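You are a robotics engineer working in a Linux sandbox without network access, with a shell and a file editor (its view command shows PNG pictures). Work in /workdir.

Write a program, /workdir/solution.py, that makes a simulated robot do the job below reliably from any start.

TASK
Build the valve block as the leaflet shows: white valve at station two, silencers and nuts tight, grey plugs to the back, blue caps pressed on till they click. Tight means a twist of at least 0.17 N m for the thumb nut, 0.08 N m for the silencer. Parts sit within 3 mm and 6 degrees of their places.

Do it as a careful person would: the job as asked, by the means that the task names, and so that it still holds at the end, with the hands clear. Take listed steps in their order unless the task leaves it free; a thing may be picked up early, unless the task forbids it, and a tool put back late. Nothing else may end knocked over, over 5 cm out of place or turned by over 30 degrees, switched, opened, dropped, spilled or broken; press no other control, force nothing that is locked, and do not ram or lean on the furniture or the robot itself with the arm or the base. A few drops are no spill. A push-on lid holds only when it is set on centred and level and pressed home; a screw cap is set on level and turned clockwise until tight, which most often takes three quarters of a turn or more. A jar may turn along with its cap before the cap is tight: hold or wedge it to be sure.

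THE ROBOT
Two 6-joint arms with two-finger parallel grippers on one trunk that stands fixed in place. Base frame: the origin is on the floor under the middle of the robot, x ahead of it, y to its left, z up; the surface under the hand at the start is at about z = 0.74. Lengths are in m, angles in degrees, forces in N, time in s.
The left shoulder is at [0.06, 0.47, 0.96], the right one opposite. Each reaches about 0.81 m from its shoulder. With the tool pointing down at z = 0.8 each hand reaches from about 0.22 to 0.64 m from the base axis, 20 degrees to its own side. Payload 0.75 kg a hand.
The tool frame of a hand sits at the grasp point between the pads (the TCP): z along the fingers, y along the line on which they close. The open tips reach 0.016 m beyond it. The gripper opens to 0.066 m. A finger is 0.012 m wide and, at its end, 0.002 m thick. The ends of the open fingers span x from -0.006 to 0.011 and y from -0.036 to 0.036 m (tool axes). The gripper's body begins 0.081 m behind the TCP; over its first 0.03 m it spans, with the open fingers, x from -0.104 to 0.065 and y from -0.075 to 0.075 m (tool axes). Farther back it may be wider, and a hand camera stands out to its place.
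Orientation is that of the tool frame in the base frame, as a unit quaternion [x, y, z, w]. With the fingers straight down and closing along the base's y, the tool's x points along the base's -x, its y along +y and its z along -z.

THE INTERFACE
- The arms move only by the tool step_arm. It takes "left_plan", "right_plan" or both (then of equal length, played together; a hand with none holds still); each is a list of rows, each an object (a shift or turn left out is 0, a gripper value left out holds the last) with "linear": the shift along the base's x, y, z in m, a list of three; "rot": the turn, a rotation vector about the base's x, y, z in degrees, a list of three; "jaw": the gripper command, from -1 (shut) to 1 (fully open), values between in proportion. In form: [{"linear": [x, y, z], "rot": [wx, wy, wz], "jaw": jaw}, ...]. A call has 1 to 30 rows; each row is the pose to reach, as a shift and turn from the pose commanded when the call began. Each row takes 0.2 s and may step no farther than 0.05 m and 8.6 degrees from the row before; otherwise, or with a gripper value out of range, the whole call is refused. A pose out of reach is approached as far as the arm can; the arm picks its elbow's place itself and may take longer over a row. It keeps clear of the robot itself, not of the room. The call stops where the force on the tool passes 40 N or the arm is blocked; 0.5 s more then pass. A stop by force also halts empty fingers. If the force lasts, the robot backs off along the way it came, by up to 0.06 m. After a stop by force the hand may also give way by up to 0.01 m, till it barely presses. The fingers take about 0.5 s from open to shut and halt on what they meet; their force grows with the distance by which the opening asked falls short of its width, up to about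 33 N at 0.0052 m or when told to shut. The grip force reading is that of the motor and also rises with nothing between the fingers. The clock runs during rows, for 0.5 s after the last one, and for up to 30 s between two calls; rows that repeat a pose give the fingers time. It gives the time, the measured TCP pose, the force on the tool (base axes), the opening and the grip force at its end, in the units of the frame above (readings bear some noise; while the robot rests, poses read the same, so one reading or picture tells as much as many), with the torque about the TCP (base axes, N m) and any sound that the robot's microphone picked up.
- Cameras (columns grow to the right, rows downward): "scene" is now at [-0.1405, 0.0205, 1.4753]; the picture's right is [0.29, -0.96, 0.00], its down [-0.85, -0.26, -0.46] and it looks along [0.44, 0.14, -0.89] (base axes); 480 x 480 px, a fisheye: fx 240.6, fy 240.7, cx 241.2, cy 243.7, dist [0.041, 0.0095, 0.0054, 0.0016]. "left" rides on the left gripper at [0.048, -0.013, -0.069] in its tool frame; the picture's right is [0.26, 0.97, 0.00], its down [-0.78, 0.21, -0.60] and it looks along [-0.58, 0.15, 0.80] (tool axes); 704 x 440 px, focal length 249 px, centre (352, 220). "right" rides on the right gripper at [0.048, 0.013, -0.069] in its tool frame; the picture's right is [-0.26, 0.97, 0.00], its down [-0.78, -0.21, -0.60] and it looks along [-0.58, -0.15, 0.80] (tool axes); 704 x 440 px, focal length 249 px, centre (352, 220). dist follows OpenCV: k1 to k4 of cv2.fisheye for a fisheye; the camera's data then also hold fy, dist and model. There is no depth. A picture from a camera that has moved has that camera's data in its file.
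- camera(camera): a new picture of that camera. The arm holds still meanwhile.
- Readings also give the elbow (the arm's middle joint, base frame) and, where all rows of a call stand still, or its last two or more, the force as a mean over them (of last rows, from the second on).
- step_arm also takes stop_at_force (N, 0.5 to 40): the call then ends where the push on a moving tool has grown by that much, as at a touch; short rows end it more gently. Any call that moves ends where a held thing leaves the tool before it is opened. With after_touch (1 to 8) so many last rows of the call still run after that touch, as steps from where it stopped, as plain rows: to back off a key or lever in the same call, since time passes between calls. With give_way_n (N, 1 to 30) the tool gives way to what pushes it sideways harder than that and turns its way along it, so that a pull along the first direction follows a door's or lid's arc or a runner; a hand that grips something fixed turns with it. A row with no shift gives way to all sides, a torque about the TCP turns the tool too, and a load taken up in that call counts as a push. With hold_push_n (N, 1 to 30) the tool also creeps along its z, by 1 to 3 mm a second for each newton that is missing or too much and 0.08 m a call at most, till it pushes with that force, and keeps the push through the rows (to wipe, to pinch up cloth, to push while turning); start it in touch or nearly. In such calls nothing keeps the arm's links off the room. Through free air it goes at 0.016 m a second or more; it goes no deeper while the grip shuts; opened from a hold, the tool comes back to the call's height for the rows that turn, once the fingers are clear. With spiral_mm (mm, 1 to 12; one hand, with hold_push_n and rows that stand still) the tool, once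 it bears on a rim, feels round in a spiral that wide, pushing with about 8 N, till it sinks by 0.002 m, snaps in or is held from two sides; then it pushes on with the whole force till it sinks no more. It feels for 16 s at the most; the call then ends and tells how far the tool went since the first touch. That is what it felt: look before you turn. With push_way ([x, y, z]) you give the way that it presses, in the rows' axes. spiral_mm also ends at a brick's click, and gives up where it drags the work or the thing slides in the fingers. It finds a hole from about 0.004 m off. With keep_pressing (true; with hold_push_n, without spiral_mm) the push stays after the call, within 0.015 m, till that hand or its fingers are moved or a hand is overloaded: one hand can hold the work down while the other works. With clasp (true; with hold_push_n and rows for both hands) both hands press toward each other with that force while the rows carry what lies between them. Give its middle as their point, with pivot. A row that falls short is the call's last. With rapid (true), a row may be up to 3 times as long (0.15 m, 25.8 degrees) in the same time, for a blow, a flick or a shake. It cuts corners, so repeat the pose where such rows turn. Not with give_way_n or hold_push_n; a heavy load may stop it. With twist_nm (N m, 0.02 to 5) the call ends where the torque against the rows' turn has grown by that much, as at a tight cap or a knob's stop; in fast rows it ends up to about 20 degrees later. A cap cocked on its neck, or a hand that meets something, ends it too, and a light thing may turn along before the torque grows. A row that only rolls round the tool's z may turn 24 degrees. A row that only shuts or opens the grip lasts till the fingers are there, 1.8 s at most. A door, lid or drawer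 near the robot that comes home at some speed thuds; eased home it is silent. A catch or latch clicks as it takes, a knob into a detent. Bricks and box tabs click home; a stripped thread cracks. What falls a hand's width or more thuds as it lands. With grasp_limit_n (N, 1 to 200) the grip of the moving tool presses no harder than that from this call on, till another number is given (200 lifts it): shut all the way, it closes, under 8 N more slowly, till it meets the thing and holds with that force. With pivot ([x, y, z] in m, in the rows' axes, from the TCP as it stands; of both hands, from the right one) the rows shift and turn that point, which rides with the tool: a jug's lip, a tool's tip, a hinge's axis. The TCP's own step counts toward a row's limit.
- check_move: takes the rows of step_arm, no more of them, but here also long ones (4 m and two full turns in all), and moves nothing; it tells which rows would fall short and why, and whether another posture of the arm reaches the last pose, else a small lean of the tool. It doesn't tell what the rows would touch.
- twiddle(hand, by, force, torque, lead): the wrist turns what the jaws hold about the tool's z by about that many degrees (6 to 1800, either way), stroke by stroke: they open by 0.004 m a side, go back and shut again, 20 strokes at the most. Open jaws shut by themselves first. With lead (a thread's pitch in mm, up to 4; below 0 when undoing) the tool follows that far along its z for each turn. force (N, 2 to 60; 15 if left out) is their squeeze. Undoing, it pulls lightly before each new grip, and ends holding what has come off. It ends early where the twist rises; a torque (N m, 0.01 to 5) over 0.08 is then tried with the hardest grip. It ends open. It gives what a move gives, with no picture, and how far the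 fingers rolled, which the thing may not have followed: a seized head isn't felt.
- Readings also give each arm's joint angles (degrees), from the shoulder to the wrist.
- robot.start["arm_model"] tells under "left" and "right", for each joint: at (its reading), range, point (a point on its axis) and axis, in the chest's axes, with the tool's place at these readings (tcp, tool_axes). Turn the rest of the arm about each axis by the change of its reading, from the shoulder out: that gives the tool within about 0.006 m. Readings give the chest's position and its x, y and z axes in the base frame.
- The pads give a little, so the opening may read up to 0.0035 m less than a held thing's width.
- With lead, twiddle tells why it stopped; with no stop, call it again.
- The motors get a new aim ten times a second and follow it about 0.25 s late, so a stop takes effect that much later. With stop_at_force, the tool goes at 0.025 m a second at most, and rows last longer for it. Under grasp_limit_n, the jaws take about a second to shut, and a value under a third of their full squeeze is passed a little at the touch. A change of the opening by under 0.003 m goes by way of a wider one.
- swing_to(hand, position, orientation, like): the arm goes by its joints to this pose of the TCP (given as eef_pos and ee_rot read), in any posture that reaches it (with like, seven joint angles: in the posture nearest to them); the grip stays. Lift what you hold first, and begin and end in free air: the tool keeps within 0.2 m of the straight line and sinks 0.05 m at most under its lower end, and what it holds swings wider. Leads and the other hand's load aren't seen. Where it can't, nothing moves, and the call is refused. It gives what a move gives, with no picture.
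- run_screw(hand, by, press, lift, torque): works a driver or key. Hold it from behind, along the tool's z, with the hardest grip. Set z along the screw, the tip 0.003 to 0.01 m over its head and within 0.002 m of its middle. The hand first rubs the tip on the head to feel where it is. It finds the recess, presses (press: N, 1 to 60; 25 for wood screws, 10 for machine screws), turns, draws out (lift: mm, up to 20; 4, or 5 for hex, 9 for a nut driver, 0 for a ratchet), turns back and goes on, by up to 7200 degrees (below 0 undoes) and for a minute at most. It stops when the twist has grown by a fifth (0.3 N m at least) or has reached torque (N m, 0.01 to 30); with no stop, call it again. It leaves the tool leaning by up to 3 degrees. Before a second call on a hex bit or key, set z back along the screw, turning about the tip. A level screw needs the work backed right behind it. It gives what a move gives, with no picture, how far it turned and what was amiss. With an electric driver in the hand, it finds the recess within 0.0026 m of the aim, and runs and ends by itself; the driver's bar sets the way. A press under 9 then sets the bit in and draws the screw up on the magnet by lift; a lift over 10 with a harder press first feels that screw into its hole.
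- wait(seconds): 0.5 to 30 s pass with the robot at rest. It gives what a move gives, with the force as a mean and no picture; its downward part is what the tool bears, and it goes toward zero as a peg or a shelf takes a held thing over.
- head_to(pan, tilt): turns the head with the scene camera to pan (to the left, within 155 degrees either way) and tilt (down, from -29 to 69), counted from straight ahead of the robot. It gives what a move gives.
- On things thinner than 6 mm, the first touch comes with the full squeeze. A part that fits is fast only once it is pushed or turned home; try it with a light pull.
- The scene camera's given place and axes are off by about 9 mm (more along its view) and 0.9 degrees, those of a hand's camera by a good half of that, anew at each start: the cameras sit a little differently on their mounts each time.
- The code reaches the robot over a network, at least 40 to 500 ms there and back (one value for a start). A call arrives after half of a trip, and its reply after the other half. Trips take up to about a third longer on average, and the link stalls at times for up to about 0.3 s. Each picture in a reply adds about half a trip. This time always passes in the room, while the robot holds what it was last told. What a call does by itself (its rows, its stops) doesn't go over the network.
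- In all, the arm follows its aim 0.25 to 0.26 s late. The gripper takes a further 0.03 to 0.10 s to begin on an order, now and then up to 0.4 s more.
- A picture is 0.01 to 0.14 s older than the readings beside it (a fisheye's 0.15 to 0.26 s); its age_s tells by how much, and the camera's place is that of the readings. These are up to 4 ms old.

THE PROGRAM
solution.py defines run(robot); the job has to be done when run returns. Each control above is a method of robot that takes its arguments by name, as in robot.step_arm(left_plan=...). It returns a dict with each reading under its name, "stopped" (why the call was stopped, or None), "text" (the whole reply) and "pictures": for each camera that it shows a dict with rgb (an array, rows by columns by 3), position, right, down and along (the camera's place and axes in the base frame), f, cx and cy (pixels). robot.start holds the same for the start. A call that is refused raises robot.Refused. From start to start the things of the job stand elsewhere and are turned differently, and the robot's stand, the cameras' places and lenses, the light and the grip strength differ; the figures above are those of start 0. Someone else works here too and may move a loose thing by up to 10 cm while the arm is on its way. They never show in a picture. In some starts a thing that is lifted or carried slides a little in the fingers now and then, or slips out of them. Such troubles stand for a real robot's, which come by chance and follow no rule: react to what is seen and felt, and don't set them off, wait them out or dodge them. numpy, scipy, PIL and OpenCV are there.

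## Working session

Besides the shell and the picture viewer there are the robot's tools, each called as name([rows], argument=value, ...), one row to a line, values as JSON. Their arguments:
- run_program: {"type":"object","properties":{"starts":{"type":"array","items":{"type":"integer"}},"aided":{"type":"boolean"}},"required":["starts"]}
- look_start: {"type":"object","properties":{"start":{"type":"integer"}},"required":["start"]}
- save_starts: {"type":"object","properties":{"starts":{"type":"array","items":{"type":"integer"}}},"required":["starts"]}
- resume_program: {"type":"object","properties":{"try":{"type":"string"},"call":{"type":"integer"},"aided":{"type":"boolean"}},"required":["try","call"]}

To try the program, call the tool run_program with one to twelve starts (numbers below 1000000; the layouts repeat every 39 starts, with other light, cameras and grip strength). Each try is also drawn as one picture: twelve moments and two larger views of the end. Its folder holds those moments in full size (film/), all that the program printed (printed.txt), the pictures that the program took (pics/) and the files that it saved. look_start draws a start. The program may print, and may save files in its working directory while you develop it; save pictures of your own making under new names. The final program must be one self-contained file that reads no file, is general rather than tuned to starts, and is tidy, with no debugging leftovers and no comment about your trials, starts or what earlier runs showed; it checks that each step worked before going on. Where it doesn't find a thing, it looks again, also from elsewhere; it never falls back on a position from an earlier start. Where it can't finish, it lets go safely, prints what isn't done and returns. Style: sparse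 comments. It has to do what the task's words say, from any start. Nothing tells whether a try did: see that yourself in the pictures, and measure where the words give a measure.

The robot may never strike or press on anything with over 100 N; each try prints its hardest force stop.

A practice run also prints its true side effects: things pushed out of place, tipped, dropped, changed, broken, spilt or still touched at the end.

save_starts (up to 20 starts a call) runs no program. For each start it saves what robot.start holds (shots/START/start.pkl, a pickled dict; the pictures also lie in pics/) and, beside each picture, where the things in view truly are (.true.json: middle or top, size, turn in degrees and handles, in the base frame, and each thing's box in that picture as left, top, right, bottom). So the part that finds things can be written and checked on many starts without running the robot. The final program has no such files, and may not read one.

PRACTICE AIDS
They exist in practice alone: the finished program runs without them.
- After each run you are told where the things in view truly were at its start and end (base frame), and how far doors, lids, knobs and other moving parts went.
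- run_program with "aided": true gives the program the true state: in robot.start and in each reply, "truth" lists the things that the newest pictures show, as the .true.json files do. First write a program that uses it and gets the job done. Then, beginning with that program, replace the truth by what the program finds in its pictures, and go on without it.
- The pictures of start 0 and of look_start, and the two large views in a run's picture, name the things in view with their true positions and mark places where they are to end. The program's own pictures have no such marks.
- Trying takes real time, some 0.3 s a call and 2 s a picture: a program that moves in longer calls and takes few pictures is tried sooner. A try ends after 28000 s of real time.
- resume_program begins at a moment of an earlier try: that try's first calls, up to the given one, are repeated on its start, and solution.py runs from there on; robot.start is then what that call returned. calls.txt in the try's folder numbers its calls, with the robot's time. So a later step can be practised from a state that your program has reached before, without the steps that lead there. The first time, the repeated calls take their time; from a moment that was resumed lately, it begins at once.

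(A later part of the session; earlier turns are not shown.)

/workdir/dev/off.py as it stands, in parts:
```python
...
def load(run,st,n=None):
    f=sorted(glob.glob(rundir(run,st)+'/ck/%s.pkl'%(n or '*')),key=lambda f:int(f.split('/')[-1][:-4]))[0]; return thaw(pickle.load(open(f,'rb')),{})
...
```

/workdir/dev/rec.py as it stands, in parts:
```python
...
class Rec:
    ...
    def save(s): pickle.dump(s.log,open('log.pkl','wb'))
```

run_program(starts=[313,316,319,323,326,329,331,332,335,339,342,345])

```text
start 313: the program ran to its end; ended at 1837 s after 1113 calls; force stops 0; side effects: none; picture: runs/055_start313/film.png
truly, at the start (base frame, m): valve manifold middle [0.542, -0.031, 0.785], turned -112.0 degrees; seal plate middle [0.594, -0.38, 0.757], turned -96.0 degrees; clamp bar middle [0.524, -0.373, 0.76], turned -96.0 degrees; solenoid valve middle [0.503, 0.222, 0.772], turned -169.0 degrees; valve coil middle [0.32, -0.034, 0.754], turned -20.0 degrees; solenoid valve middle [0.585, 0.214, 0.772], turned -22.0 degrees; valve coil middle [0.332, 0.252, 0.754], turned 24.0 degrees; solenoid valve middle [0.506, 0.362, 0.772], turned -138.0 degrees; valve coil middle [0.36, 0.158, 0.754], turned 25.0 degrees; solenoid valve middle [0.726, 0.345, 0.772], turned 93.0 degrees; valve coil middle [0.37, 0.406, 0.754], turned -82.0 degrees; coil cap middle [0.32, 0.099, 0.746], turned -53.0 degrees; coil cap middle [0.349, 0.029, 0.746], turned 116.0 degrees; coil cap middle [0.304, 0.035, 0.746], turned 123.0 degrees; coil cap middle [0.38, 0.069, 0.746], turned -57.0 degrees; thumb nut middle [0.379, -0.076, 0.747], turned 59.0 degrees
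truly, at the end (base frame, m): valve manifold middle [0.415, 0.005, 0.785], turned -94.0 degrees; seal plate middle [0.415, 0.006, 0.772], turned 86.0 degrees; clamp bar middle [0.399, 0.007, 0.813], turned -94.0 degrees; solenoid valve middle [0.413, -0.014, 0.806], turned -94.0 degrees; valve coil middle [0.431, -0.015, 0.818], turned -94.0 degrees; solenoid valve middle [0.416, 0.025, 0.806], turned -94.0 degrees; valve coil middle [0.428, -0.056, 0.818], turned -94.0 degrees; solenoid valve middle [0.419, 0.065, 0.806], turned -94.0 degrees; valve coil middle [0.434, 0.024, 0.818], turned -94.0 degrees; solenoid valve middle [0.411, -0.055, 0.806], turned -94.0 degrees; valve coil middle [0.436, 0.063, 0.818], turned -94.0 degrees; coil cap middle [0.423, -0.055, 0.838], turned -57.0 degrees; coil cap middle [0.425, -0.015, 0.838], turned 172.0 degrees; coil cap middle [0.428, 0.024, 0.838], turned 119.0 degrees; coil cap middle [0.431, 0.064, 0.838], turned -31.0 degrees; thumb nut middle [0.392, -0.091, 0.825], turned -174.0 degrees

start 316: the program ran to its end; ended at 2142 s after 1148 calls; force stops 0; side effects: none; picture: runs/055_start316/film.png
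truly, at the start (base frame, m): valve manifold middle [0.489, -0.061, 0.785], turned -88.0 degrees; seal plate middle [0.596, -0.375, 0.757], turned -94.0 degrees; clamp bar middle [0.526, -0.369, 0.76], turned -94.0 degrees; solenoid valve middle [0.628, 0.084, 0.772], turned -152.0 degrees; valve coil middle [0.291, 0.126, 0.754], turned -58.0 degrees; solenoid valve middle [0.505, 0.143, 0.772], turned -92.0 degrees; valve coil middle [0.61, -0.158, 0.754], turned 77.0 degrees; solenoid valve middle [0.56, 0.202, 0.772], turned -14.0 degrees; valve coil middle [0.463, 0.247, 0.754], turned 82.0 degrees; solenoid valve middle [0.393, 0.339, 0.772], turned 36.0 degrees; valve coil middle [0.35, 0.162, 0.754], turned 173.0 degrees; coil cap middle [0.401, 0.108, 0.746], turned 68.0 degrees; coil cap middle [0.377, 0.052, 0.746], turned -162.0 degrees; coil cap middle [0.387, -0.032, 0.746], turned 7.0 degrees; coil cap middle [0.364, -0.115, 0.746], turned 8.0 degrees; thumb nut middle [0.314, -0.108, 0.747], turned -13.0 degrees
truly, at the end (base frame, m): valve manifold middle [0.411, -0.045, 0.785], turned -86.0 degrees; seal plate middle [0.411, -0.045, 0.772], turned -87.0 degrees; clamp bar middle [0.395, -0.045, 0.813], turned -86.0 degrees; solenoid valve middle [0.415, -0.105, 0.806], turned -86.0 degrees; valve coil middle [0.43, -0.063, 0.818], turned -87.0 degrees; solenoid valve middle [0.41, -0.025, 0.806], turned -86.0 degrees; valve coil middle [0.433, -0.103, 0.818], turned -86.0 degrees; solenoid valve middle [0.412, -0.065, 0.806], turned -86.0 degrees; valve coil middle [0.425, 0.015, 0.818], turned -87.0 degrees; solenoid valve middle [0.407, 0.015, 0.806], turned -86.0 degrees; valve coil middle [0.428, -0.024, 0.818], turned -87.0 degrees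; coil cap middle [0.419, 0.015, 0.838], turned 12.0 degrees; coil cap middle [0.427, -0.104, 0.838], turned 145.0 degrees; coil cap middle [0.422, -0.024, 0.838], turned -19.0 degrees; coil cap middle [0.424, -0.064, 0.838], turned -18.0 degrees; thumb nut middle [0.389, 0.052, 0.825], turned 136.0 degrees
Trouble: the nut doesn't sit right in the fingers.

start 319: the program ran to its end; ended at 2145 s after 1222 calls; force stops 0; side effects: none; picture: runs/055_start319/film.png
truly, at the start (base frame, m): valve manifold middle [0.44, -0.107, 0.785], turned -89.0 degrees; seal plate middle [0.528, -0.419, 0.757], turned -88.0 degrees; clamp bar middle [0.458, -0.421, 0.76], turned -88.0 degrees; solenoid valve middle [0.396, 0.153, 0.772], turned 21.0 degrees; valve coil middle [0.347, 0.081, 0.754], turned 111.0 degrees; solenoid valve middle [0.528, 0.11, 0.772], turned -151.0 degrees; valve coil middle [0.302, 0.225, 0.754], turned 111.0 degrees; solenoid valve middle [0.477, 0.187, 0.772], turned -67.0 degrees; valve coil middle [0.645, 0.265, 0.754], turned -99.0 degrees; solenoid valve middle [0.439, 0.319, 0.772], turned 148.0 degrees; valve coil middle [0.613, 0.215, 0.754], turned 170.0 degrees; coil cap middle [0.308, -0.028, 0.746], turned 107.0 degrees; coil cap middle [0.359, -0.195, 0.746], turned 144.0 degrees; silencer middle [0.385, -0.281, 0.748], turned 96.0 degrees; silencer middle [0.355, -0.446, 0.759], turned -107.0 degrees; silencer holder middle [0.343, -0.319, 0.747], turned -82.0 degrees
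truly, at the end (base frame, m): valve manifold middle [0.395, -0.109, 0.785], turned -90.0 degrees; seal plate middle [0.395, -0.109, 0.772], turned -90.0 degrees; clamp bar middle [0.379, -0.108, 0.813], turned -90.0 degrees; solenoid valve middle [0.395, -0.169, 0.806], turned -90.0 degrees; valve coil middle [0.413, -0.049, 0.818], turned -89.0 degrees; solenoid valve middle [0.395, -0.089, 0.806], turned -90.0 degrees; valve coil middle [0.413, -0.088, 0.818], turned -90.0 degrees; solenoid valve middle [0.395, -0.128, 0.806], turned -90.0 degrees; valve coil middle [0.413, -0.128, 0.818], turned -90.0 degrees; solenoid valve middle [0.395, -0.049, 0.806], turned -90.0 degrees; valve coil middle [0.413, -0.169, 0.818], turned -90.0 degrees; coil cap middle [0.407, -0.128, 0.838], turned 8.0 degrees; coil cap middle [0.407, -0.088, 0.838], turned 77.0 degrees; coil cap middle [0.407, -0.049, 0.838], turned 83.0 degrees; thumb nut middle [0.379, -0.011, 0.825], turned -146.0 degrees; silencer middle [0.404, -0.243, 0.782], turned -164.0 degrees
Trouble: the cap isn't where it was.

start 323: the program ran to its end; ended at 2338 s after 1126 calls; force stops 0; side effects: none; picture: runs/055_start323/film.png
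truly, at the start (base frame, m): valve manifold middle [0.491, 0.021, 0.785], turned -91.0 degrees; seal plate middle [0.553, -0.274, 0.757], turned -67.0 degrees; clamp bar middle [0.488, -0.301, 0.76], turned -67.0 degrees; solenoid valve middle [0.625, 0.322, 0.772], turned 37.0 degrees; valve coil middle [0.514, 0.225, 0.754], turned 173.0 degrees; solenoid valve middle [0.616, 0.179, 0.772], turned -164.0 degrees; valve coil middle [0.385, 0.215, 0.754], turned 129.0 degrees; solenoid valve middle [0.482, 0.325, 0.772], turned -7.0 degrees; valve coil middle [0.598, 0.091, 0.754], turned -88.0 degrees; solenoid valve middle [0.433, 0.458, 0.772], turned -5.0 degrees; valve coil middle [0.457, 0.22, 0.754], turned 77.0 degrees; coil cap middle [0.302, 0.106, 0.746], turned 91.0 degrees; coil cap middle [0.4, 0.117, 0.746], turned -37.0 degrees; coil cap middle [0.397, 0.002, 0.746], turned 155.0 degrees; thumb nut middle [0.366, -0.039, 0.747], turned -4.0 degrees; silencer middle [0.307, -0.162, 0.766], turned 85.0 degrees
truly, at the end (base frame, m): valve manifold middle [0.403, 0.014, 0.785], turned -92.0 degrees; seal plate middle [0.403, 0.014, 0.772], turned -92.0 degrees; clamp bar middle [0.387, 0.015, 0.813], turned 88.0 degrees; solenoid valve middle [0.401, -0.046, 0.806], turned -92.0 degrees; valve coil middle [0.419, -0.046, 0.818], turned -92.0 degrees; solenoid valve middle [0.404, 0.034, 0.806], turned -91.0 degrees; valve coil middle [0.422, 0.073, 0.818], turned -93.0 degrees; solenoid valve middle [0.403, -0.006, 0.806], turned -92.0 degrees; valve coil middle [0.42, -0.007, 0.818], turned -93.0 degrees; solenoid valve middle [0.405, 0.074, 0.806], turned -92.0 degrees; valve coil middle [0.421, 0.033, 0.818], turned -92.0 degrees; coil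 cap middle [0.413, -0.047, 0.838], turned 20.0 degrees; coil cap middle [0.416, 0.034, 0.838], turned 89.0 degrees; coil cap middle [0.415, -0.007, 0.838], turned -38.0 degrees; coil cap middle [0.417, 0.073, 0.838], turned 147.0 degrees; thumb nut middle [0.384, -0.083, 0.825], turned 61.0 degrees
Trouble: the arm was stopped on its way.

start 326: the program ran to its end; ended at 2422 s after 1358 calls; force stops 0; side effects: none; picture: runs/055_start326/film.png
truly, at the start (base frame, m): valve manifold middle [0.584, 0.024, 0.785], turned -93.0 degrees; seal plate middle [0.627, -0.302, 0.757], turned -78.0 degrees; clamp bar middle [0.559, -0.317, 0.76], turned -78.0 degrees; solenoid valve middle [0.466, 0.308, 0.772], turned 93.0 degrees; valve coil middle [0.454, 0.403, 0.754], turned 137.0 degrees; solenoid valve middle [0.57, 0.261, 0.772], turned 40.0 degrees; valve coil middle [0.341, 0.035, 0.754], turned 56.0 degrees; solenoid valve middle [0.676, 0.279, 0.772], turned 41.0 degrees; valve coil middle [0.488, 0.259, 0.754], turned 63.0 degrees; solenoid valve middle [0.577, 0.355, 0.772], turned 36.0 degrees; valve coil middle [0.435, 0.19, 0.754], turned 144.0 degrees; coil cap middle [0.357, 0.082, 0.746], turned -92.0 degrees; coil cap middle [0.47, 0.132, 0.746], turned -112.0 degrees; coil cap middle [0.477, 0.034, 0.746], turned 40.0 degrees; coil cap middle [0.425, 0.028, 0.746], turned -69.0 degrees; thumb nut middle [0.459, -0.143, 0.747], turned 62.0 degrees
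truly, at the end (base frame, m): valve manifold middle [0.417, 0.019, 0.785], turned -90.0 degrees; seal plate middle [0.418, 0.019, 0.772], turned -90.0 degrees; clamp bar middle [0.402, 0.019, 0.813], turned -90.0 degrees; solenoid valve middle [0.417, 0.079, 0.806], turned -90.0 degrees; valve coil middle [0.435, -0.001, 0.818], turned -89.0 degrees; solenoid valve middle [0.418, 0.039, 0.806], turned -90.0 degrees; valve coil middle [0.436, -0.042, 0.818], turned -90.0 degrees; solenoid valve middle [0.418, -0.041, 0.806], turned -90.0 degrees; valve coil middle [0.435, 0.039, 0.818], turned -90.0 degrees; solenoid valve middle [0.418, -0.001, 0.806], turned -90.0 degrees; valve coil middle [0.435, 0.079, 0.818], turned -90.0 degrees; coil cap middle [0.43, 0.039, 0.838], turned -91.0 degrees; coil cap middle [0.429, 0.079, 0.838], turned -21.0 degrees; coil cap middle [0.43, -0.041, 0.838], turned 10.0 degrees; thumb nut middle [0.402, -0.079, 0.825], turned -141.0 degrees; silencer middle [0.426, -0.115, 0.782], turned -112.0 degrees
Trouble: the seal doesn't go on.

start 329: the program ran to its end; ended at 2240 s after 1294 calls; force stops 0; side effects: none; picture: runs/055_start329/film.png
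truly, at the start (base frame, m): valve manifold middle [0.571, -0.145, 0.785], turned 91.0 degrees; seal plate middle [0.56, -0.468, 0.757], turned -113.0 degrees; clamp bar middle [0.496, -0.441, 0.76], turned -113.0 degrees; solenoid valve middle [0.655, 0.125, 0.772], turned 73.0 degrees; valve coil middle [0.331, 0.102, 0.754], turned 63.0 degrees; solenoid valve middle [0.535, 0.094, 0.772], turned -74.0 degrees; valve coil middle [0.451, 0.119, 0.754], turned 170.0 degrees; solenoid valve middle [0.596, 0.202, 0.772], turned -89.0 degrees; valve coil middle [0.288, 0.217, 0.754], turned 142.0 degrees; solenoid valve middle [0.544, 0.309, 0.772], turned 0.0 degrees; valve coil middle [0.429, 0.056, 0.754], turned -109.0 degrees; coil cap middle [0.394, 0.006, 0.746], turned 138.0 degrees; coil cap middle [0.463, -0.188, 0.746], turned -14.0 degrees; coil cap middle [0.426, -0.166, 0.746], turned -178.0 degrees; thumb nut middle [0.296, -0.178, 0.747], turned 121.0 degrees; silencer middle [0.373, -0.224, 0.759], turned -139.0 degrees
truly, at the end (base frame, m): valve manifold middle [0.397, -0.159, 0.785], turned 86.0 degrees; seal plate middle [0.398, -0.159, 0.772], turned -95.0 degrees; clamp bar middle [0.414, -0.16, 0.813], turned -95.0 degrees; solenoid valve middle [0.402, -0.099, 0.806], turned 86.0 degrees; valve coil middle [0.375, -0.217, 0.818], turned 85.0 degrees; solenoid valve middle [0.396, -0.179, 0.806], turned 86.0 degrees; valve coil middle [0.382, -0.137, 0.818], turned 86.0 degrees; solenoid valve middle [0.399, -0.139, 0.806], turned 86.0 degrees; valve coil middle [0.385, -0.097, 0.818], turned 86.0 degrees; solenoid valve middle [0.392, -0.219, 0.806], turned 86.0 degrees; valve coil middle [0.379, -0.178, 0.818], turned 86.0 degrees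; coil cap middle [0.38, -0.218, 0.838], turned 105.0 degrees; coil cap middle [0.384, -0.178, 0.838], turned 133.0 degrees; coil cap middle [0.39, -0.098, 0.838], turned 98.0 degrees; coil cap middle [0.387, -0.138, 0.838], turned 88.0 degrees; thumb nut middle [0.406, -0.258, 0.825], turned -154.0 degrees
Trouble: the nut isn't where it was.
Trouble: the arm was stopped on its way.

start 331: the program ran to its end; ended at 2299 s after 1462 calls; force stops 0; side effects: none; picture: runs/055_start331/film.png
truly, at the start (base frame, m): valve manifold middle [0.435, 0.07, 0.785], turned -90.0 degrees; seal plate middle [0.497, -0.264, 0.757], turned -74.0 degrees; clamp bar middle [0.429, -0.283, 0.76], turned -74.0 degrees; solenoid valve middle [0.412, 0.287, 0.772], turned -132.0 degrees; valve coil middle [0.531, 0.068, 0.754], turned -89.0 degrees; solenoid valve middle [0.556, 0.246, 0.772], turned -64.0 degrees; valve coil middle [0.336, 0.308, 0.754], turned -66.0 degrees; solenoid valve middle [0.284, 0.249, 0.772], turned 176.0 degrees; valve coil middle [0.649, 0.279, 0.754], turned -135.0 degrees; solenoid valve middle [0.426, 0.356, 0.772], turned -106.0 degrees; valve coil middle [0.568, 0.397, 0.754], turned -12.0 degrees; coil cap middle [0.33, 0.143, 0.746], turned -120.0 degrees; coil cap middle [0.338, 0.087, 0.746], turned -78.0 degrees; coil cap middle [0.333, 0.027, 0.746], turned 37.0 degrees; coil cap middle [0.27, 0.094, 0.746], turned -54.0 degrees; thumb nut middle [0.246, -0.032, 0.747], turned -81.0 degrees
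truly, at the end (base frame, m): valve manifold middle [0.42, 0.069, 0.785], turned -91.0 degrees; seal plate middle [0.42, 0.069, 0.772], turned -91.0 degrees; clamp bar middle [0.405, 0.069, 0.813], turned -91.0 degrees; solenoid valve middle [0.419, 0.009, 0.806], turned -91.0 degrees; valve coil middle [0.437, 0.048, 0.818], turned -91.0 degrees; solenoid valve middle [0.42, 0.089, 0.806], turned -91.0 degrees; valve coil middle [0.438, 0.129, 0.818], turned -91.0 degrees; solenoid valve middle [0.42, 0.049, 0.806], turned -91.0 degrees; valve coil middle [0.437, 0.009, 0.818], turned -91.0 degrees; solenoid valve middle [0.42, 0.129, 0.806], turned -91.0 degrees; valve coil middle [0.438, 0.088, 0.818], turned -91.0 degrees; coil cap middle [0.431, 0.008, 0.838], turned 179.0 degrees; coil cap middle [0.432, 0.089, 0.838], turned -110.0 degrees; coil cap middle [0.432, 0.048, 0.838], turned 6.0 degrees; coil cap middle [0.432, 0.129, 0.838], turned -54.0 degrees; thumb nut middle [0.405, 0.167, 0.825], turned -46.0 degrees
Trouble: the valve wasn't lifted.

start 332: the program ran to its end; ended at 2374 s after 1248 calls; force stops 0; side effects: none; picture: runs/055_start332/film.png
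truly, at the start (base frame, m): valve manifold middle [0.5, -0.092, 0.785], turned -87.0 degrees; seal plate middle [0.549, -0.375, 0.757], turned -78.0 degrees; clamp bar middle [0.48, -0.389, 0.76], turned -78.0 degrees; solenoid valve middle [0.519, 0.193, 0.772], turned -3.0 degrees; valve coil middle [0.597, -0.065, 0.754], turned -121.0 degrees; solenoid valve middle [0.639, 0.122, 0.772], turned -160.0 degrees; valve coil middle [0.304, 0.12, 0.754], turned -119.0 degrees; solenoid valve middle [0.444, 0.259, 0.772], turned 87.0 degrees; valve coil middle [0.527, 0.124, 0.754], turned 171.0 degrees; solenoid valve middle [0.499, 0.367, 0.772], turned 97.0 degrees; valve coil middle [0.387, 0.167, 0.754], turned 83.0 degrees; coil cap middle [0.367, 0.01, 0.746], turned 173.0 degrees; coil cap middle [0.308, -0.097, 0.746], turned 125.0 degrees; coil cap middle [0.356, -0.028, 0.746], turned 135.0 degrees; coil cap middle [0.407, -0.152, 0.746], turned -16.0 degrees; thumb nut middle [0.301, -0.156, 0.747], turned 139.0 degrees
truly, at the end (base frame, m): valve manifold middle [0.414, -0.066, 0.785], turned -90.0 degrees; seal plate middle [0.415, -0.066, 0.772], turned -90.0 degrees; clamp bar middle [0.399, -0.066, 0.813], turned -90.0 degrees; solenoid valve middle [0.414, -0.126, 0.806], turned -90.0 degrees; valve coil middle [0.432, -0.126, 0.818], turned -91.0 degrees; solenoid valve middle [0.415, -0.046, 0.806], turned -90.0 degrees; valve coil middle [0.432, -0.046, 0.818], turned -90.0 degrees; solenoid valve middle [0.415, -0.006, 0.806], turned -90.0 degrees; valve coil middle [0.433, -0.086, 0.818], turned -90.0 degrees; solenoid valve middle [0.415, -0.086, 0.806], turned -90.0 degrees; valve coil middle [0.433, -0.006, 0.818], turned -90.0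 degrees; coil cap middle [0.427, -0.006, 0.838], turned 125.0 degrees; coil cap middle [0.427, -0.046, 0.838], turned 75.0 degrees; coil cap middle [0.427, -0.086, 0.838], turned -65.0 degrees; thumb nut middle [0.399, 0.032, 0.825], turned -76.0 degrees; silencer middle [0.422, -0.2, 0.782], turned -161.0 degrees
Trouble: the cap isn't where it was.

start 335: the program ran to its end; ended at 2528 s after 1194 calls; force stops 0; side effects: none; picture: runs/055_start335/film.png
truly, at the start (base frame, m): valve manifold middle [0.524, -0.041, 0.785], turned -91.0 degrees; seal plate middle [0.645, -0.321, 0.757], turned -79.0 degrees; clamp bar middle [0.576, -0.335, 0.76], turned -79.0 degrees; solenoid valve middle [0.555, 0.22, 0.772], turned 125.0 degrees; valve coil middle [0.446, 0.356, 0.754], turned 59.0 degrees; solenoid valve middle [0.648, 0.139, 0.772], turned 9.0 degrees; valve coil middle [0.661, 0.06, 0.754], turned 174.0 degrees; solenoid valve middle [0.621, 0.299, 0.772], turned 60.0 degrees; valve coil middle [0.48, 0.219, 0.754], turned 79.0 degrees; solenoid valve middle [0.802, 0.326, 0.772], turned 164.0 degrees; valve coil middle [0.33, 0.089, 0.754], turned 178.0 degrees; coil cap middle [0.417, 0.083, 0.746], turned -94.0 degrees; coil cap middle [0.404, 0.016, 0.746], turned -163.0 degrees; coil cap middle [0.335, -0.081, 0.746], turned -118.0 degrees; coil cap middle [0.377, -0.083, 0.746], turned -31.0 degrees; thumb nut middle [0.438, -0.205, 0.747], turned 174.0 degrees
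truly, at the end (base frame, m): valve manifold middle [0.425, -0.023, 0.785], turned -93.0 degrees; seal plate middle [0.426, -0.023, 0.772], turned -93.0 degrees; clamp bar middle [0.41, -0.022, 0.813], turned -93.0 degrees; solenoid valve middle [0.428, 0.037, 0.806], turned -92.0 degrees; valve coil middle [0.446, 0.036, 0.818], turned -92.0 degrees; solenoid valve middle [0.427, -0.003, 0.806], turned -93.0 degrees; valve coil middle [0.44, -0.084, 0.818], turned -93.0 degrees; solenoid valve middle [0.425, -0.043, 0.806], turned -92.0 degrees; valve coil middle [0.444, -0.004, 0.818], turned -93.0 degrees; solenoid valve middle [0.423, -0.083, 0.806], turned -93.0 degrees; valve coil middle [0.442, -0.044, 0.818], turned -92.0 degrees; coil cap middle [0.44, 0.036, 0.838], turned -95.0 degrees; coil cap middle [0.434, -0.084, 0.838], turned 165.0 degrees; coil cap middle [0.439, -0.004, 0.838], turned -91.0 degrees; coil cap middle [0.437, -0.043, 0.838], turned -33.0 degrees; thumb nut middle [0.414, 0.076, 0.825], turned -10.0 degrees

start 339: the program ran to its end; ended at 2067 s after 1199 calls; force stops 0; side effects: none; picture: runs/055_start339/film.png
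truly, at the start (base frame, m): valve manifold middle [0.488, 0.022, 0.785], turned -90.0 degrees; seal plate middle [0.584, -0.298, 0.757], turned -73.0 degrees; clamp bar middle [0.517, -0.319, 0.76], turned -73.0 degrees; solenoid valve middle [0.525, 0.351, 0.772], turned -5.0 degrees; valve coil middle [0.404, 0.119, 0.754], turned 155.0 degrees; solenoid valve middle [0.456, 0.231, 0.772], turned 8.0 degrees; valve coil middle [0.591, 0.014, 0.754], turned 97.0 degrees; solenoid valve middle [0.669, 0.308, 0.772], turned -50.0 degrees; valve coil middle [0.556, 0.231, 0.754], turned 104.0 degrees; solenoid valve middle [0.396, 0.43, 0.772], turned -142.0 degrees; valve coil middle [0.376, 0.216, 0.754], turned 5.0 degrees; coil cap middle [0.396, 0.282, 0.746], turned 60.0 degrees; coil cap middle [0.345, 0.039, 0.746], turned -39.0 degrees; coil cap middle [0.371, -0.011, 0.746], turned 177.0 degrees; coil cap middle [0.306, -0.03, 0.746], turned 84.0 degrees; thumb nut middle [0.307, -0.089, 0.747], turned 66.0 degrees
truly, at the end (base frame, m): valve manifold middle [0.405, 0.009, 0.785], turned -92.0 degrees; seal plate middle [0.406, 0.009, 0.772], turned -92.0 degrees; clamp bar middle [0.39, 0.01, 0.813], turned -92.0 degrees; solenoid valve middle [0.405, -0.011, 0.806], turned -92.0 degrees; valve coil middle [0.425, 0.068, 0.818], turned -92.0 degrees; solenoid valve middle [0.406, 0.029, 0.806], turned -92.0 degrees; valve coil middle [0.42, -0.052, 0.818], turned -93.0 degrees; solenoid valve middle [0.403, -0.051, 0.806], turned -92.0 degrees; valve coil middle [0.422, -0.011, 0.818], turned -91.0 degrees; solenoid valve middle [0.407, 0.069, 0.806], turned -92.0 degrees; valve coil middle [0.423, 0.028, 0.818], turned -91.0 degrees; coil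 cap middle [0.419, 0.069, 0.838], turned 30.0 degrees; coil cap middle [0.415, -0.052, 0.838], turned -8.0 degrees; coil cap middle [0.417, -0.011, 0.838], turned 172.0 degrees; coil cap middle [0.418, 0.029, 0.838], turned 83.0 degrees; thumb nut middle [0.393, 0.107, 0.825], turned -144.0 degrees
Trouble: the silencer wasn't lifted.

start 342: the program ran to its end; ended at 2271 s after 1275 calls; force stops 0; side effects: none; picture: runs/055_start342/film.png
truly, at the start (base frame, m): valve manifold middle [0.485, 0.02, 0.785], turned -90.0 degrees; seal plate middle [0.564, -0.326, 0.757], turned -96.0 degrees; clamp bar middle [0.494, -0.319, 0.76], turned -96.0 degrees; solenoid valve middle [0.461, 0.309, 0.772], turned 62.0 degrees; valve coil middle [0.326, 0.376, 0.754], turned -18.0 degrees; solenoid valve middle [0.519, 0.242, 0.772], turned 114.0 degrees; valve coil middle [0.284, 0.146, 0.754], turned 72.0 degrees; solenoid valve middle [0.428, 0.371, 0.772], turned -87.0 degrees; valve coil middle [0.588, 0.099, 0.754], turned -170.0 degrees; solenoid valve middle [0.653, 0.388, 0.772], turned 59.0 degrees; valve coil middle [0.361, 0.238, 0.754], turned -49.0 degrees; coil cap middle [0.312, 0.042, 0.746], turned -1.0 degrees; coil cap middle [0.355, 0.1, 0.746], turned -12.0 degrees; coil cap middle [0.366, -0.02, 0.746], turned 139.0 degrees; coil cap middle [0.367, 0.018, 0.746], turned -8.0 degrees; thumb nut middle [0.302, -0.051, 0.747], turned -171.0 degrees
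truly, at the end (base frame, m): valve manifold middle [0.419, 0.027, 0.785], turned -88.0 degrees; seal plate middle [0.419, 0.027, 0.772], turned -89.0 degrees; clamp bar middle [0.403, 0.027, 0.813], turned -89.0 degrees; solenoid valve middle [0.419, 0.007, 0.806], turned -88.0 degrees; valve coil middle [0.436, 0.047, 0.818], turned -90.0 degrees; solenoid valve middle [0.419, 0.047, 0.806], turned -88.0 degrees; valve coil middle [0.437, 0.008, 0.818], turned -89.0 degrees; solenoid valve middle [0.418, 0.086, 0.806], turned -88.0 degrees; valve coil middle [0.438, -0.033, 0.818], turned -89.0 degrees; solenoid valve middle [0.421, -0.033, 0.806], turned -88.0 degrees; valve coil middle [0.436, 0.087, 0.818], turned -88.0 degrees; coil cap middle [0.431, 0.047, 0.838], turned 12.0 degrees; coil cap middle [0.43, 0.087, 0.838], turned -10.0 degrees; coil cap middle [0.433, -0.033, 0.838], turned 139.0 degrees; coil cap middle [0.431, 0.007, 0.838], turned -6.0 degrees; thumb nut middle [0.4, 0.124, 0.825], turned -25.0 degrees
Trouble: the arm was stopped on its way.
Trouble: the arm was stopped on its way.

start 345: the program ran to its end; ended at 1786 s after 1050 calls; force stops 0; side effects: none; picture: runs/055_start345/film.png
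truly, at the start (base frame, m): valve manifold middle [0.485, 0.07, 0.785], turned -90.0 degrees; seal plate middle [0.555, -0.261, 0.757], turned -88.0 degrees; clamp bar middle [0.485, -0.264, 0.76], turned -88.0 degrees; solenoid valve middle [0.666, 0.262, 0.772], turned 130.0 degrees; valve coil middle [0.444, 0.362, 0.754], turned -89.0 degrees; solenoid valve middle [0.586, 0.171, 0.772], turned -107.0 degrees; valve coil middle [0.346, 0.192, 0.754], turned 150.0 degrees; solenoid valve middle [0.566, 0.331, 0.772], turned 169.0 degrees; valve coil middle [0.297, 0.323, 0.754], turned 113.0 degrees; solenoid valve middle [0.694, 0.407, 0.772], turned -149.0 degrees; valve coil middle [0.577, 0.248, 0.754], turned -76.0 degrees; coil cap middle [0.361, 0.279, 0.746], turned -39.0 degrees; coil cap middle [0.297, 0.111, 0.746], turned -80.0 degrees; coil cap middle [0.395, 0.107, 0.746], turned 104.0 degrees; coil cap middle [0.335, 0.03, 0.746], turned -15.0 degrees; thumb nut middle [0.385, -0.036, 0.747], turned 76.0 degrees
truly, at the end (base frame, m): valve manifold middle [0.411, 0.055, 0.785], turned -92.0 degrees; seal plate middle [0.412, 0.055, 0.772], turned -92.0 degrees; clamp bar middle [0.395, 0.056, 0.813], turned -92.0 degrees; solenoid valve middle [0.41, -0.005, 0.806], turned -92.0 degrees; valve coil middle [0.43, 0.074, 0.818], turned -92.0 degrees; solenoid valve middle [0.412, 0.075, 0.806], turned -92.0 degrees; valve coil middle [0.431, 0.114, 0.818], turned -91.0 degrees; solenoid valve middle [0.413, 0.115, 0.806], turned -91.0 degrees; valve coil middle [0.427, -0.006, 0.818], turned -92.0 degrees; solenoid valve middle [0.411, 0.035, 0.806], turned -92.0 degrees; valve coil middle [0.429, 0.034, 0.818], turned -92.0 degrees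; coil cap middle [0.425, 0.114, 0.838], turned -40.0 degrees; coil cap middle [0.424, 0.074, 0.838], turned -82.0 degrees; coil cap middle [0.423, 0.034, 0.838], turned 60.0 degrees; coil cap middle [0.422, -0.005, 0.838], turned 42.0 degrees; thumb nut middle [0.393, -0.042, 0.825], turned -148.0 degrees
Trouble: the cap isn't where it was.
```

```bash
cd /workdir; cat > dev/ends.py <<'E'
import sys, glob, os, json
import numpy as np, cv2
from PIL import Image, ImageDraw
tiles=[]
def brass(p):
    a=np.array(Image.open(p).convert('RGB')).astype(float)[:260]; r,g,b=a.transpose(2,0,1)
    m=np.uint8((r>1.15*g)&(r<1.7*g)&(g>1.7*b)&(r>50)); n,_,st,c=cv2.connectedComponentsWithStats(m)
    x=c[1:][st[1:,4]>70][:,0]
    return np.ptp(x) if len(x) else 0
for d in sys.argv[2:]:
    ps=sorted([p for p in glob.glob(d+'/pics/*.png') if 'scene' not in p], key=lambda p:int(os.path.basename(p).split('_')[0]))
    p=max(ps[-4:], key=brass)
    im=Image.open(p).convert('RGB').crop((60,0,704,270)).resize((500,210),Image.LANCZOS)
    ImageDraw.Draw(im).text((5,195), d[5:]+' '+os.path.basename(p), fill=(255,255,0))
    tiles.append(im)
W,H,n=500,210,3
out=Image.new('RGB',(W*n,H*((len(tiles)+n-1)//n)))
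for i,t in enumerate(tiles): out.paste(t,((i%n)*W,(i//n)*H))
out.save(sys.argv[1])
E
python dev/ends.py /tmp/e1.png runs/055_*; python - <<'E'
import glob,os,json
from PIL import Image, ImageDraw
tiles=[]
for s in (316,323,329,331,339,342):
    ps=sorted([p for p in glob.glob(f'runs/055_start{s}/pics/*.json') if 'scene' not in p], key=lambda p:int(os.path.basename(p).split('_')[0]))
    for i,p in enumerate(ps):
        if 21<i<len(ps)-5 and json.load(open(p))['position'][2]>1.025:
            for k in (i-5,i-2):
                im=Image.open(ps[k][:-4]+'png').convert('RGB').crop((152,0,552,300)).resize((240,180),Image.LANCZOS); ImageDraw.Draw(im).text((3,3),f'{s} '+os.path.basename(ps[k])[:-5],fill=(255,255,0)); tiles.append(im)
out=Image.new('RGB',(1440,180*((len(tiles)+5)//6)))
for i,t in enumerate(tiles): out.paste(t,(i%6*240,i//6*180))
out.save('/tmp/p.png')
E
```

```text
(no output)
```

View /tmp/e1.png

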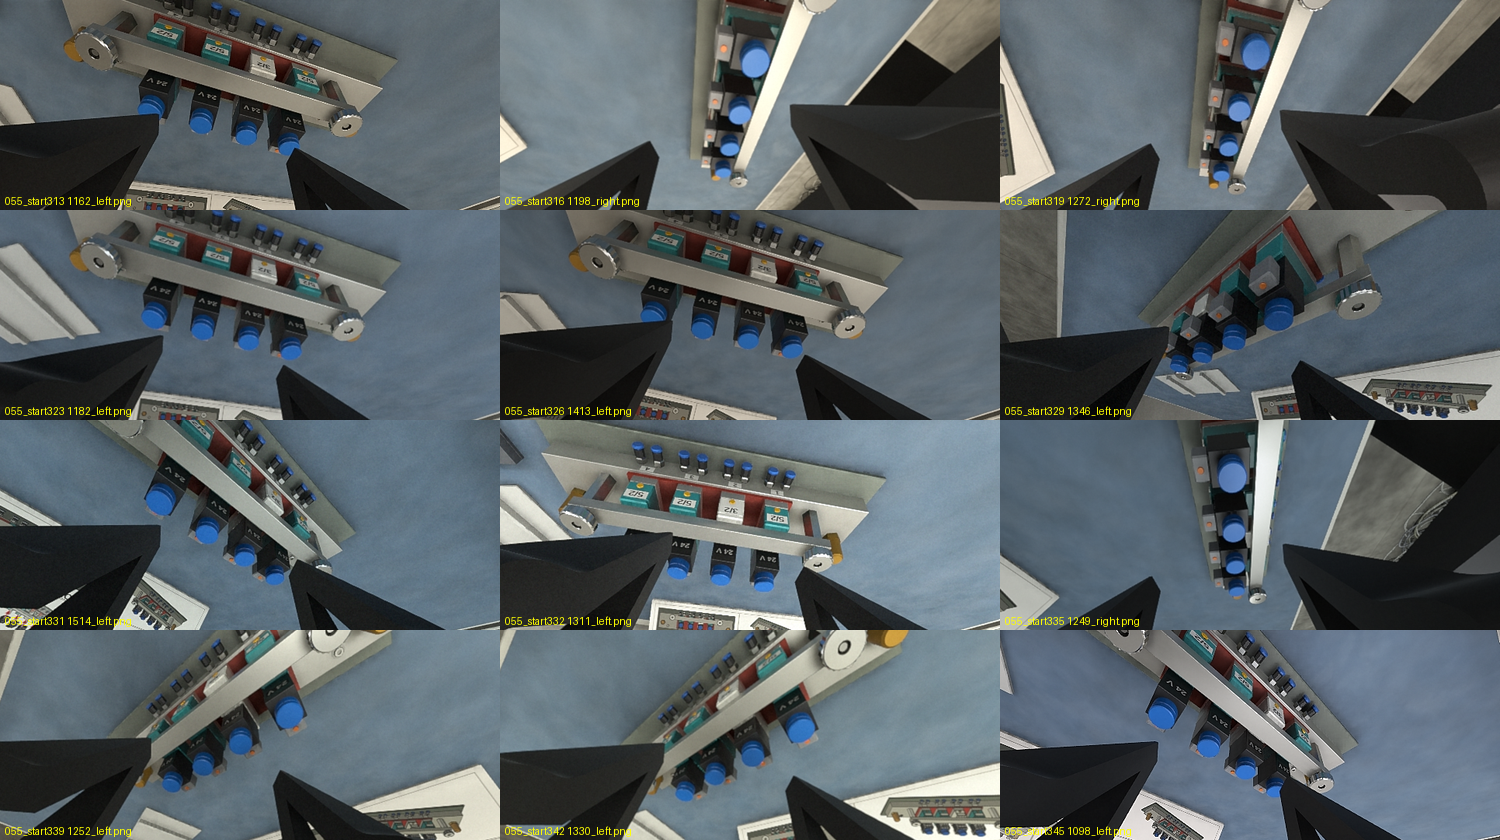

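View /tmp/p.png

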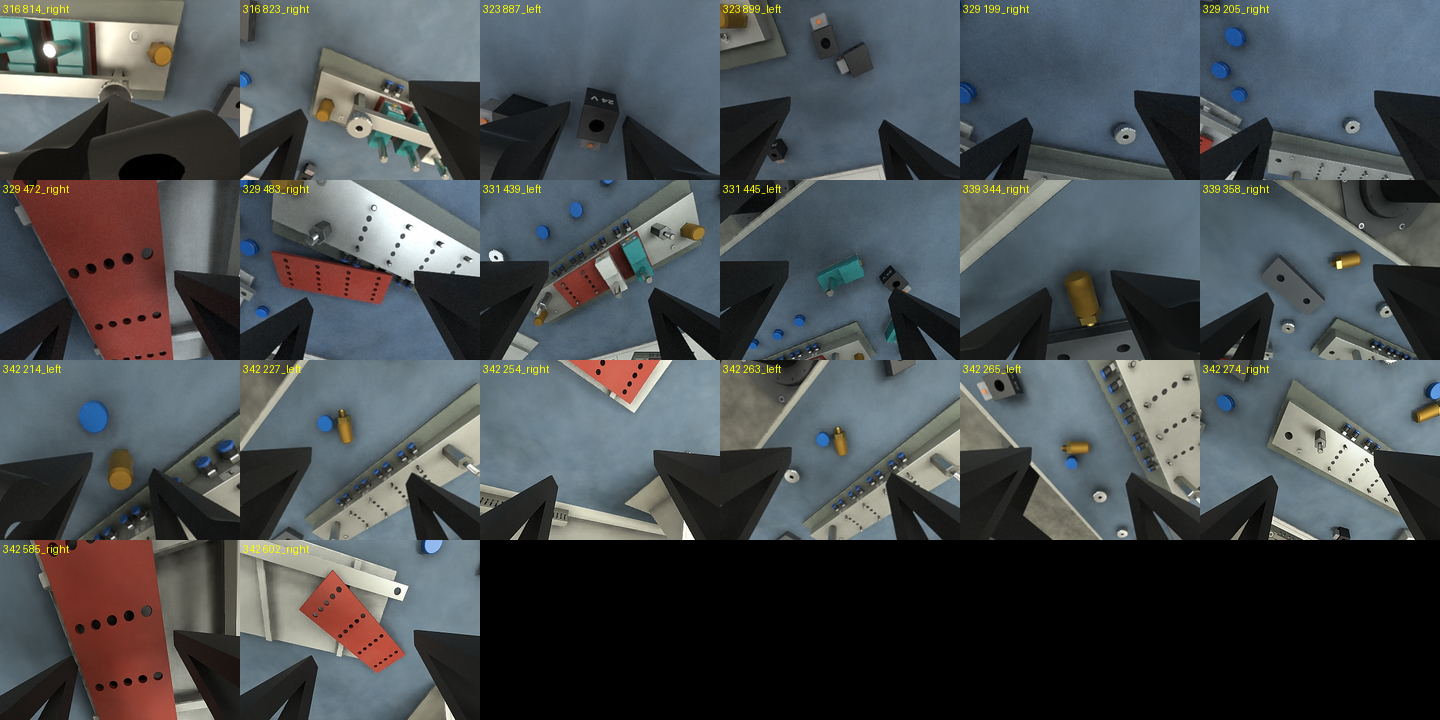

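```bash
cd /workdir; python - <<'E'
import glob,os,json
from PIL import Image, ImageDraw
tiles=[]
for s,k in ((316,None),(319,None),(335,None),(329,None),(332,-3),(345,-4)):
    ps=sorted([p for p in glob.glob(f'runs/055_start{s}/pics/*.png') if 'scene' not in p], key=lambda p:int(os.path.basename(p).split('_')[0]))
    p=ps[k] if k else max(ps[-5:], key=lambda p: abs(json.load(open(p[:-3]+'json'))['right'][1])-(json.load(open(p[:-3]+'json'))['position'][0]>0.35))
    im=Image.open(p).convert('RGB').crop((0,0,704,280)).resize((470,187),Image.LANCZOS); ImageDraw.Draw(im).text((3,172),f'{s} '+os.path.basename(p),fill=(255,255,0)); tiles.append(im)
out=Image.new('RGB',(1410,374))
for i,t in enumerate(tiles): out.paste(t,(i%3*470,i//3*187))
out.save('/tmp/p.png')
E
cmp solution.py final_v3.py && cmp solution.py runs/055_start345/solution.py && echo "solution.py is the tested file"; grep -nE "open\(|pickle|truth|imwrite|\.save\(" solution.py; grep -nE "^(import|from) " solution.py; grep -n "print(" solution.py
```

```text
solution.py is the tested file
2:import collections
3:import contextlib
4:import functools
5:import itertools
6:import operator
8:import cv2
9:import numpy as np
10:from scipy.optimize import lsq_linear
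11:from scipy.spatial import ConvexHull
12:from scipy.spatial.transform import Rotation
1896:            print(f"Not sure that the {thing.kind} at {seat[0, 3]:.0f} mm is tight.")
2042:                print(f"Trouble: {trouble}.")
2083:            print(f"Not sure that the {thing.kind} at {thing.seat[0, 3]:.0f} mm sits right.")
2111:        print(f"Stopped: {trouble}. Not done: {left}.")
```

View /tmp/p.png

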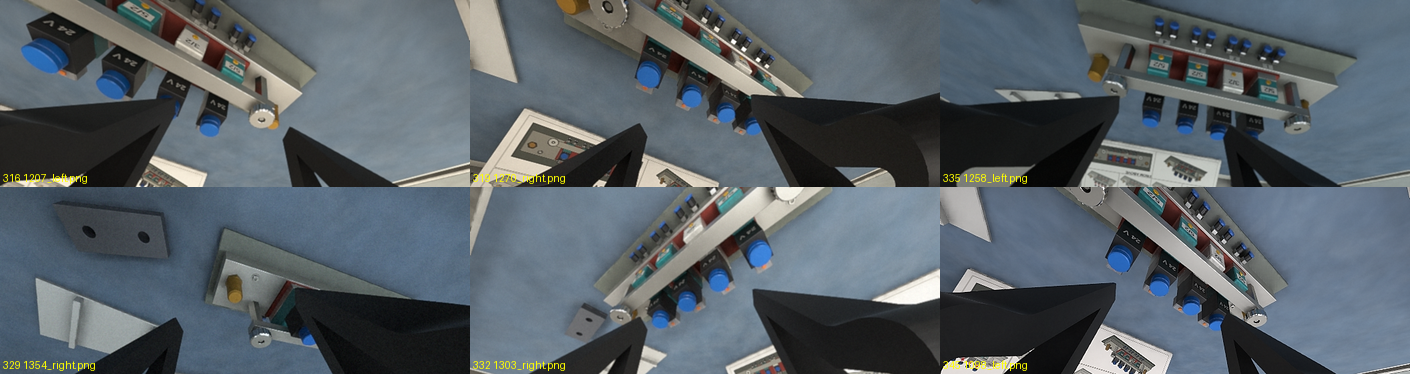

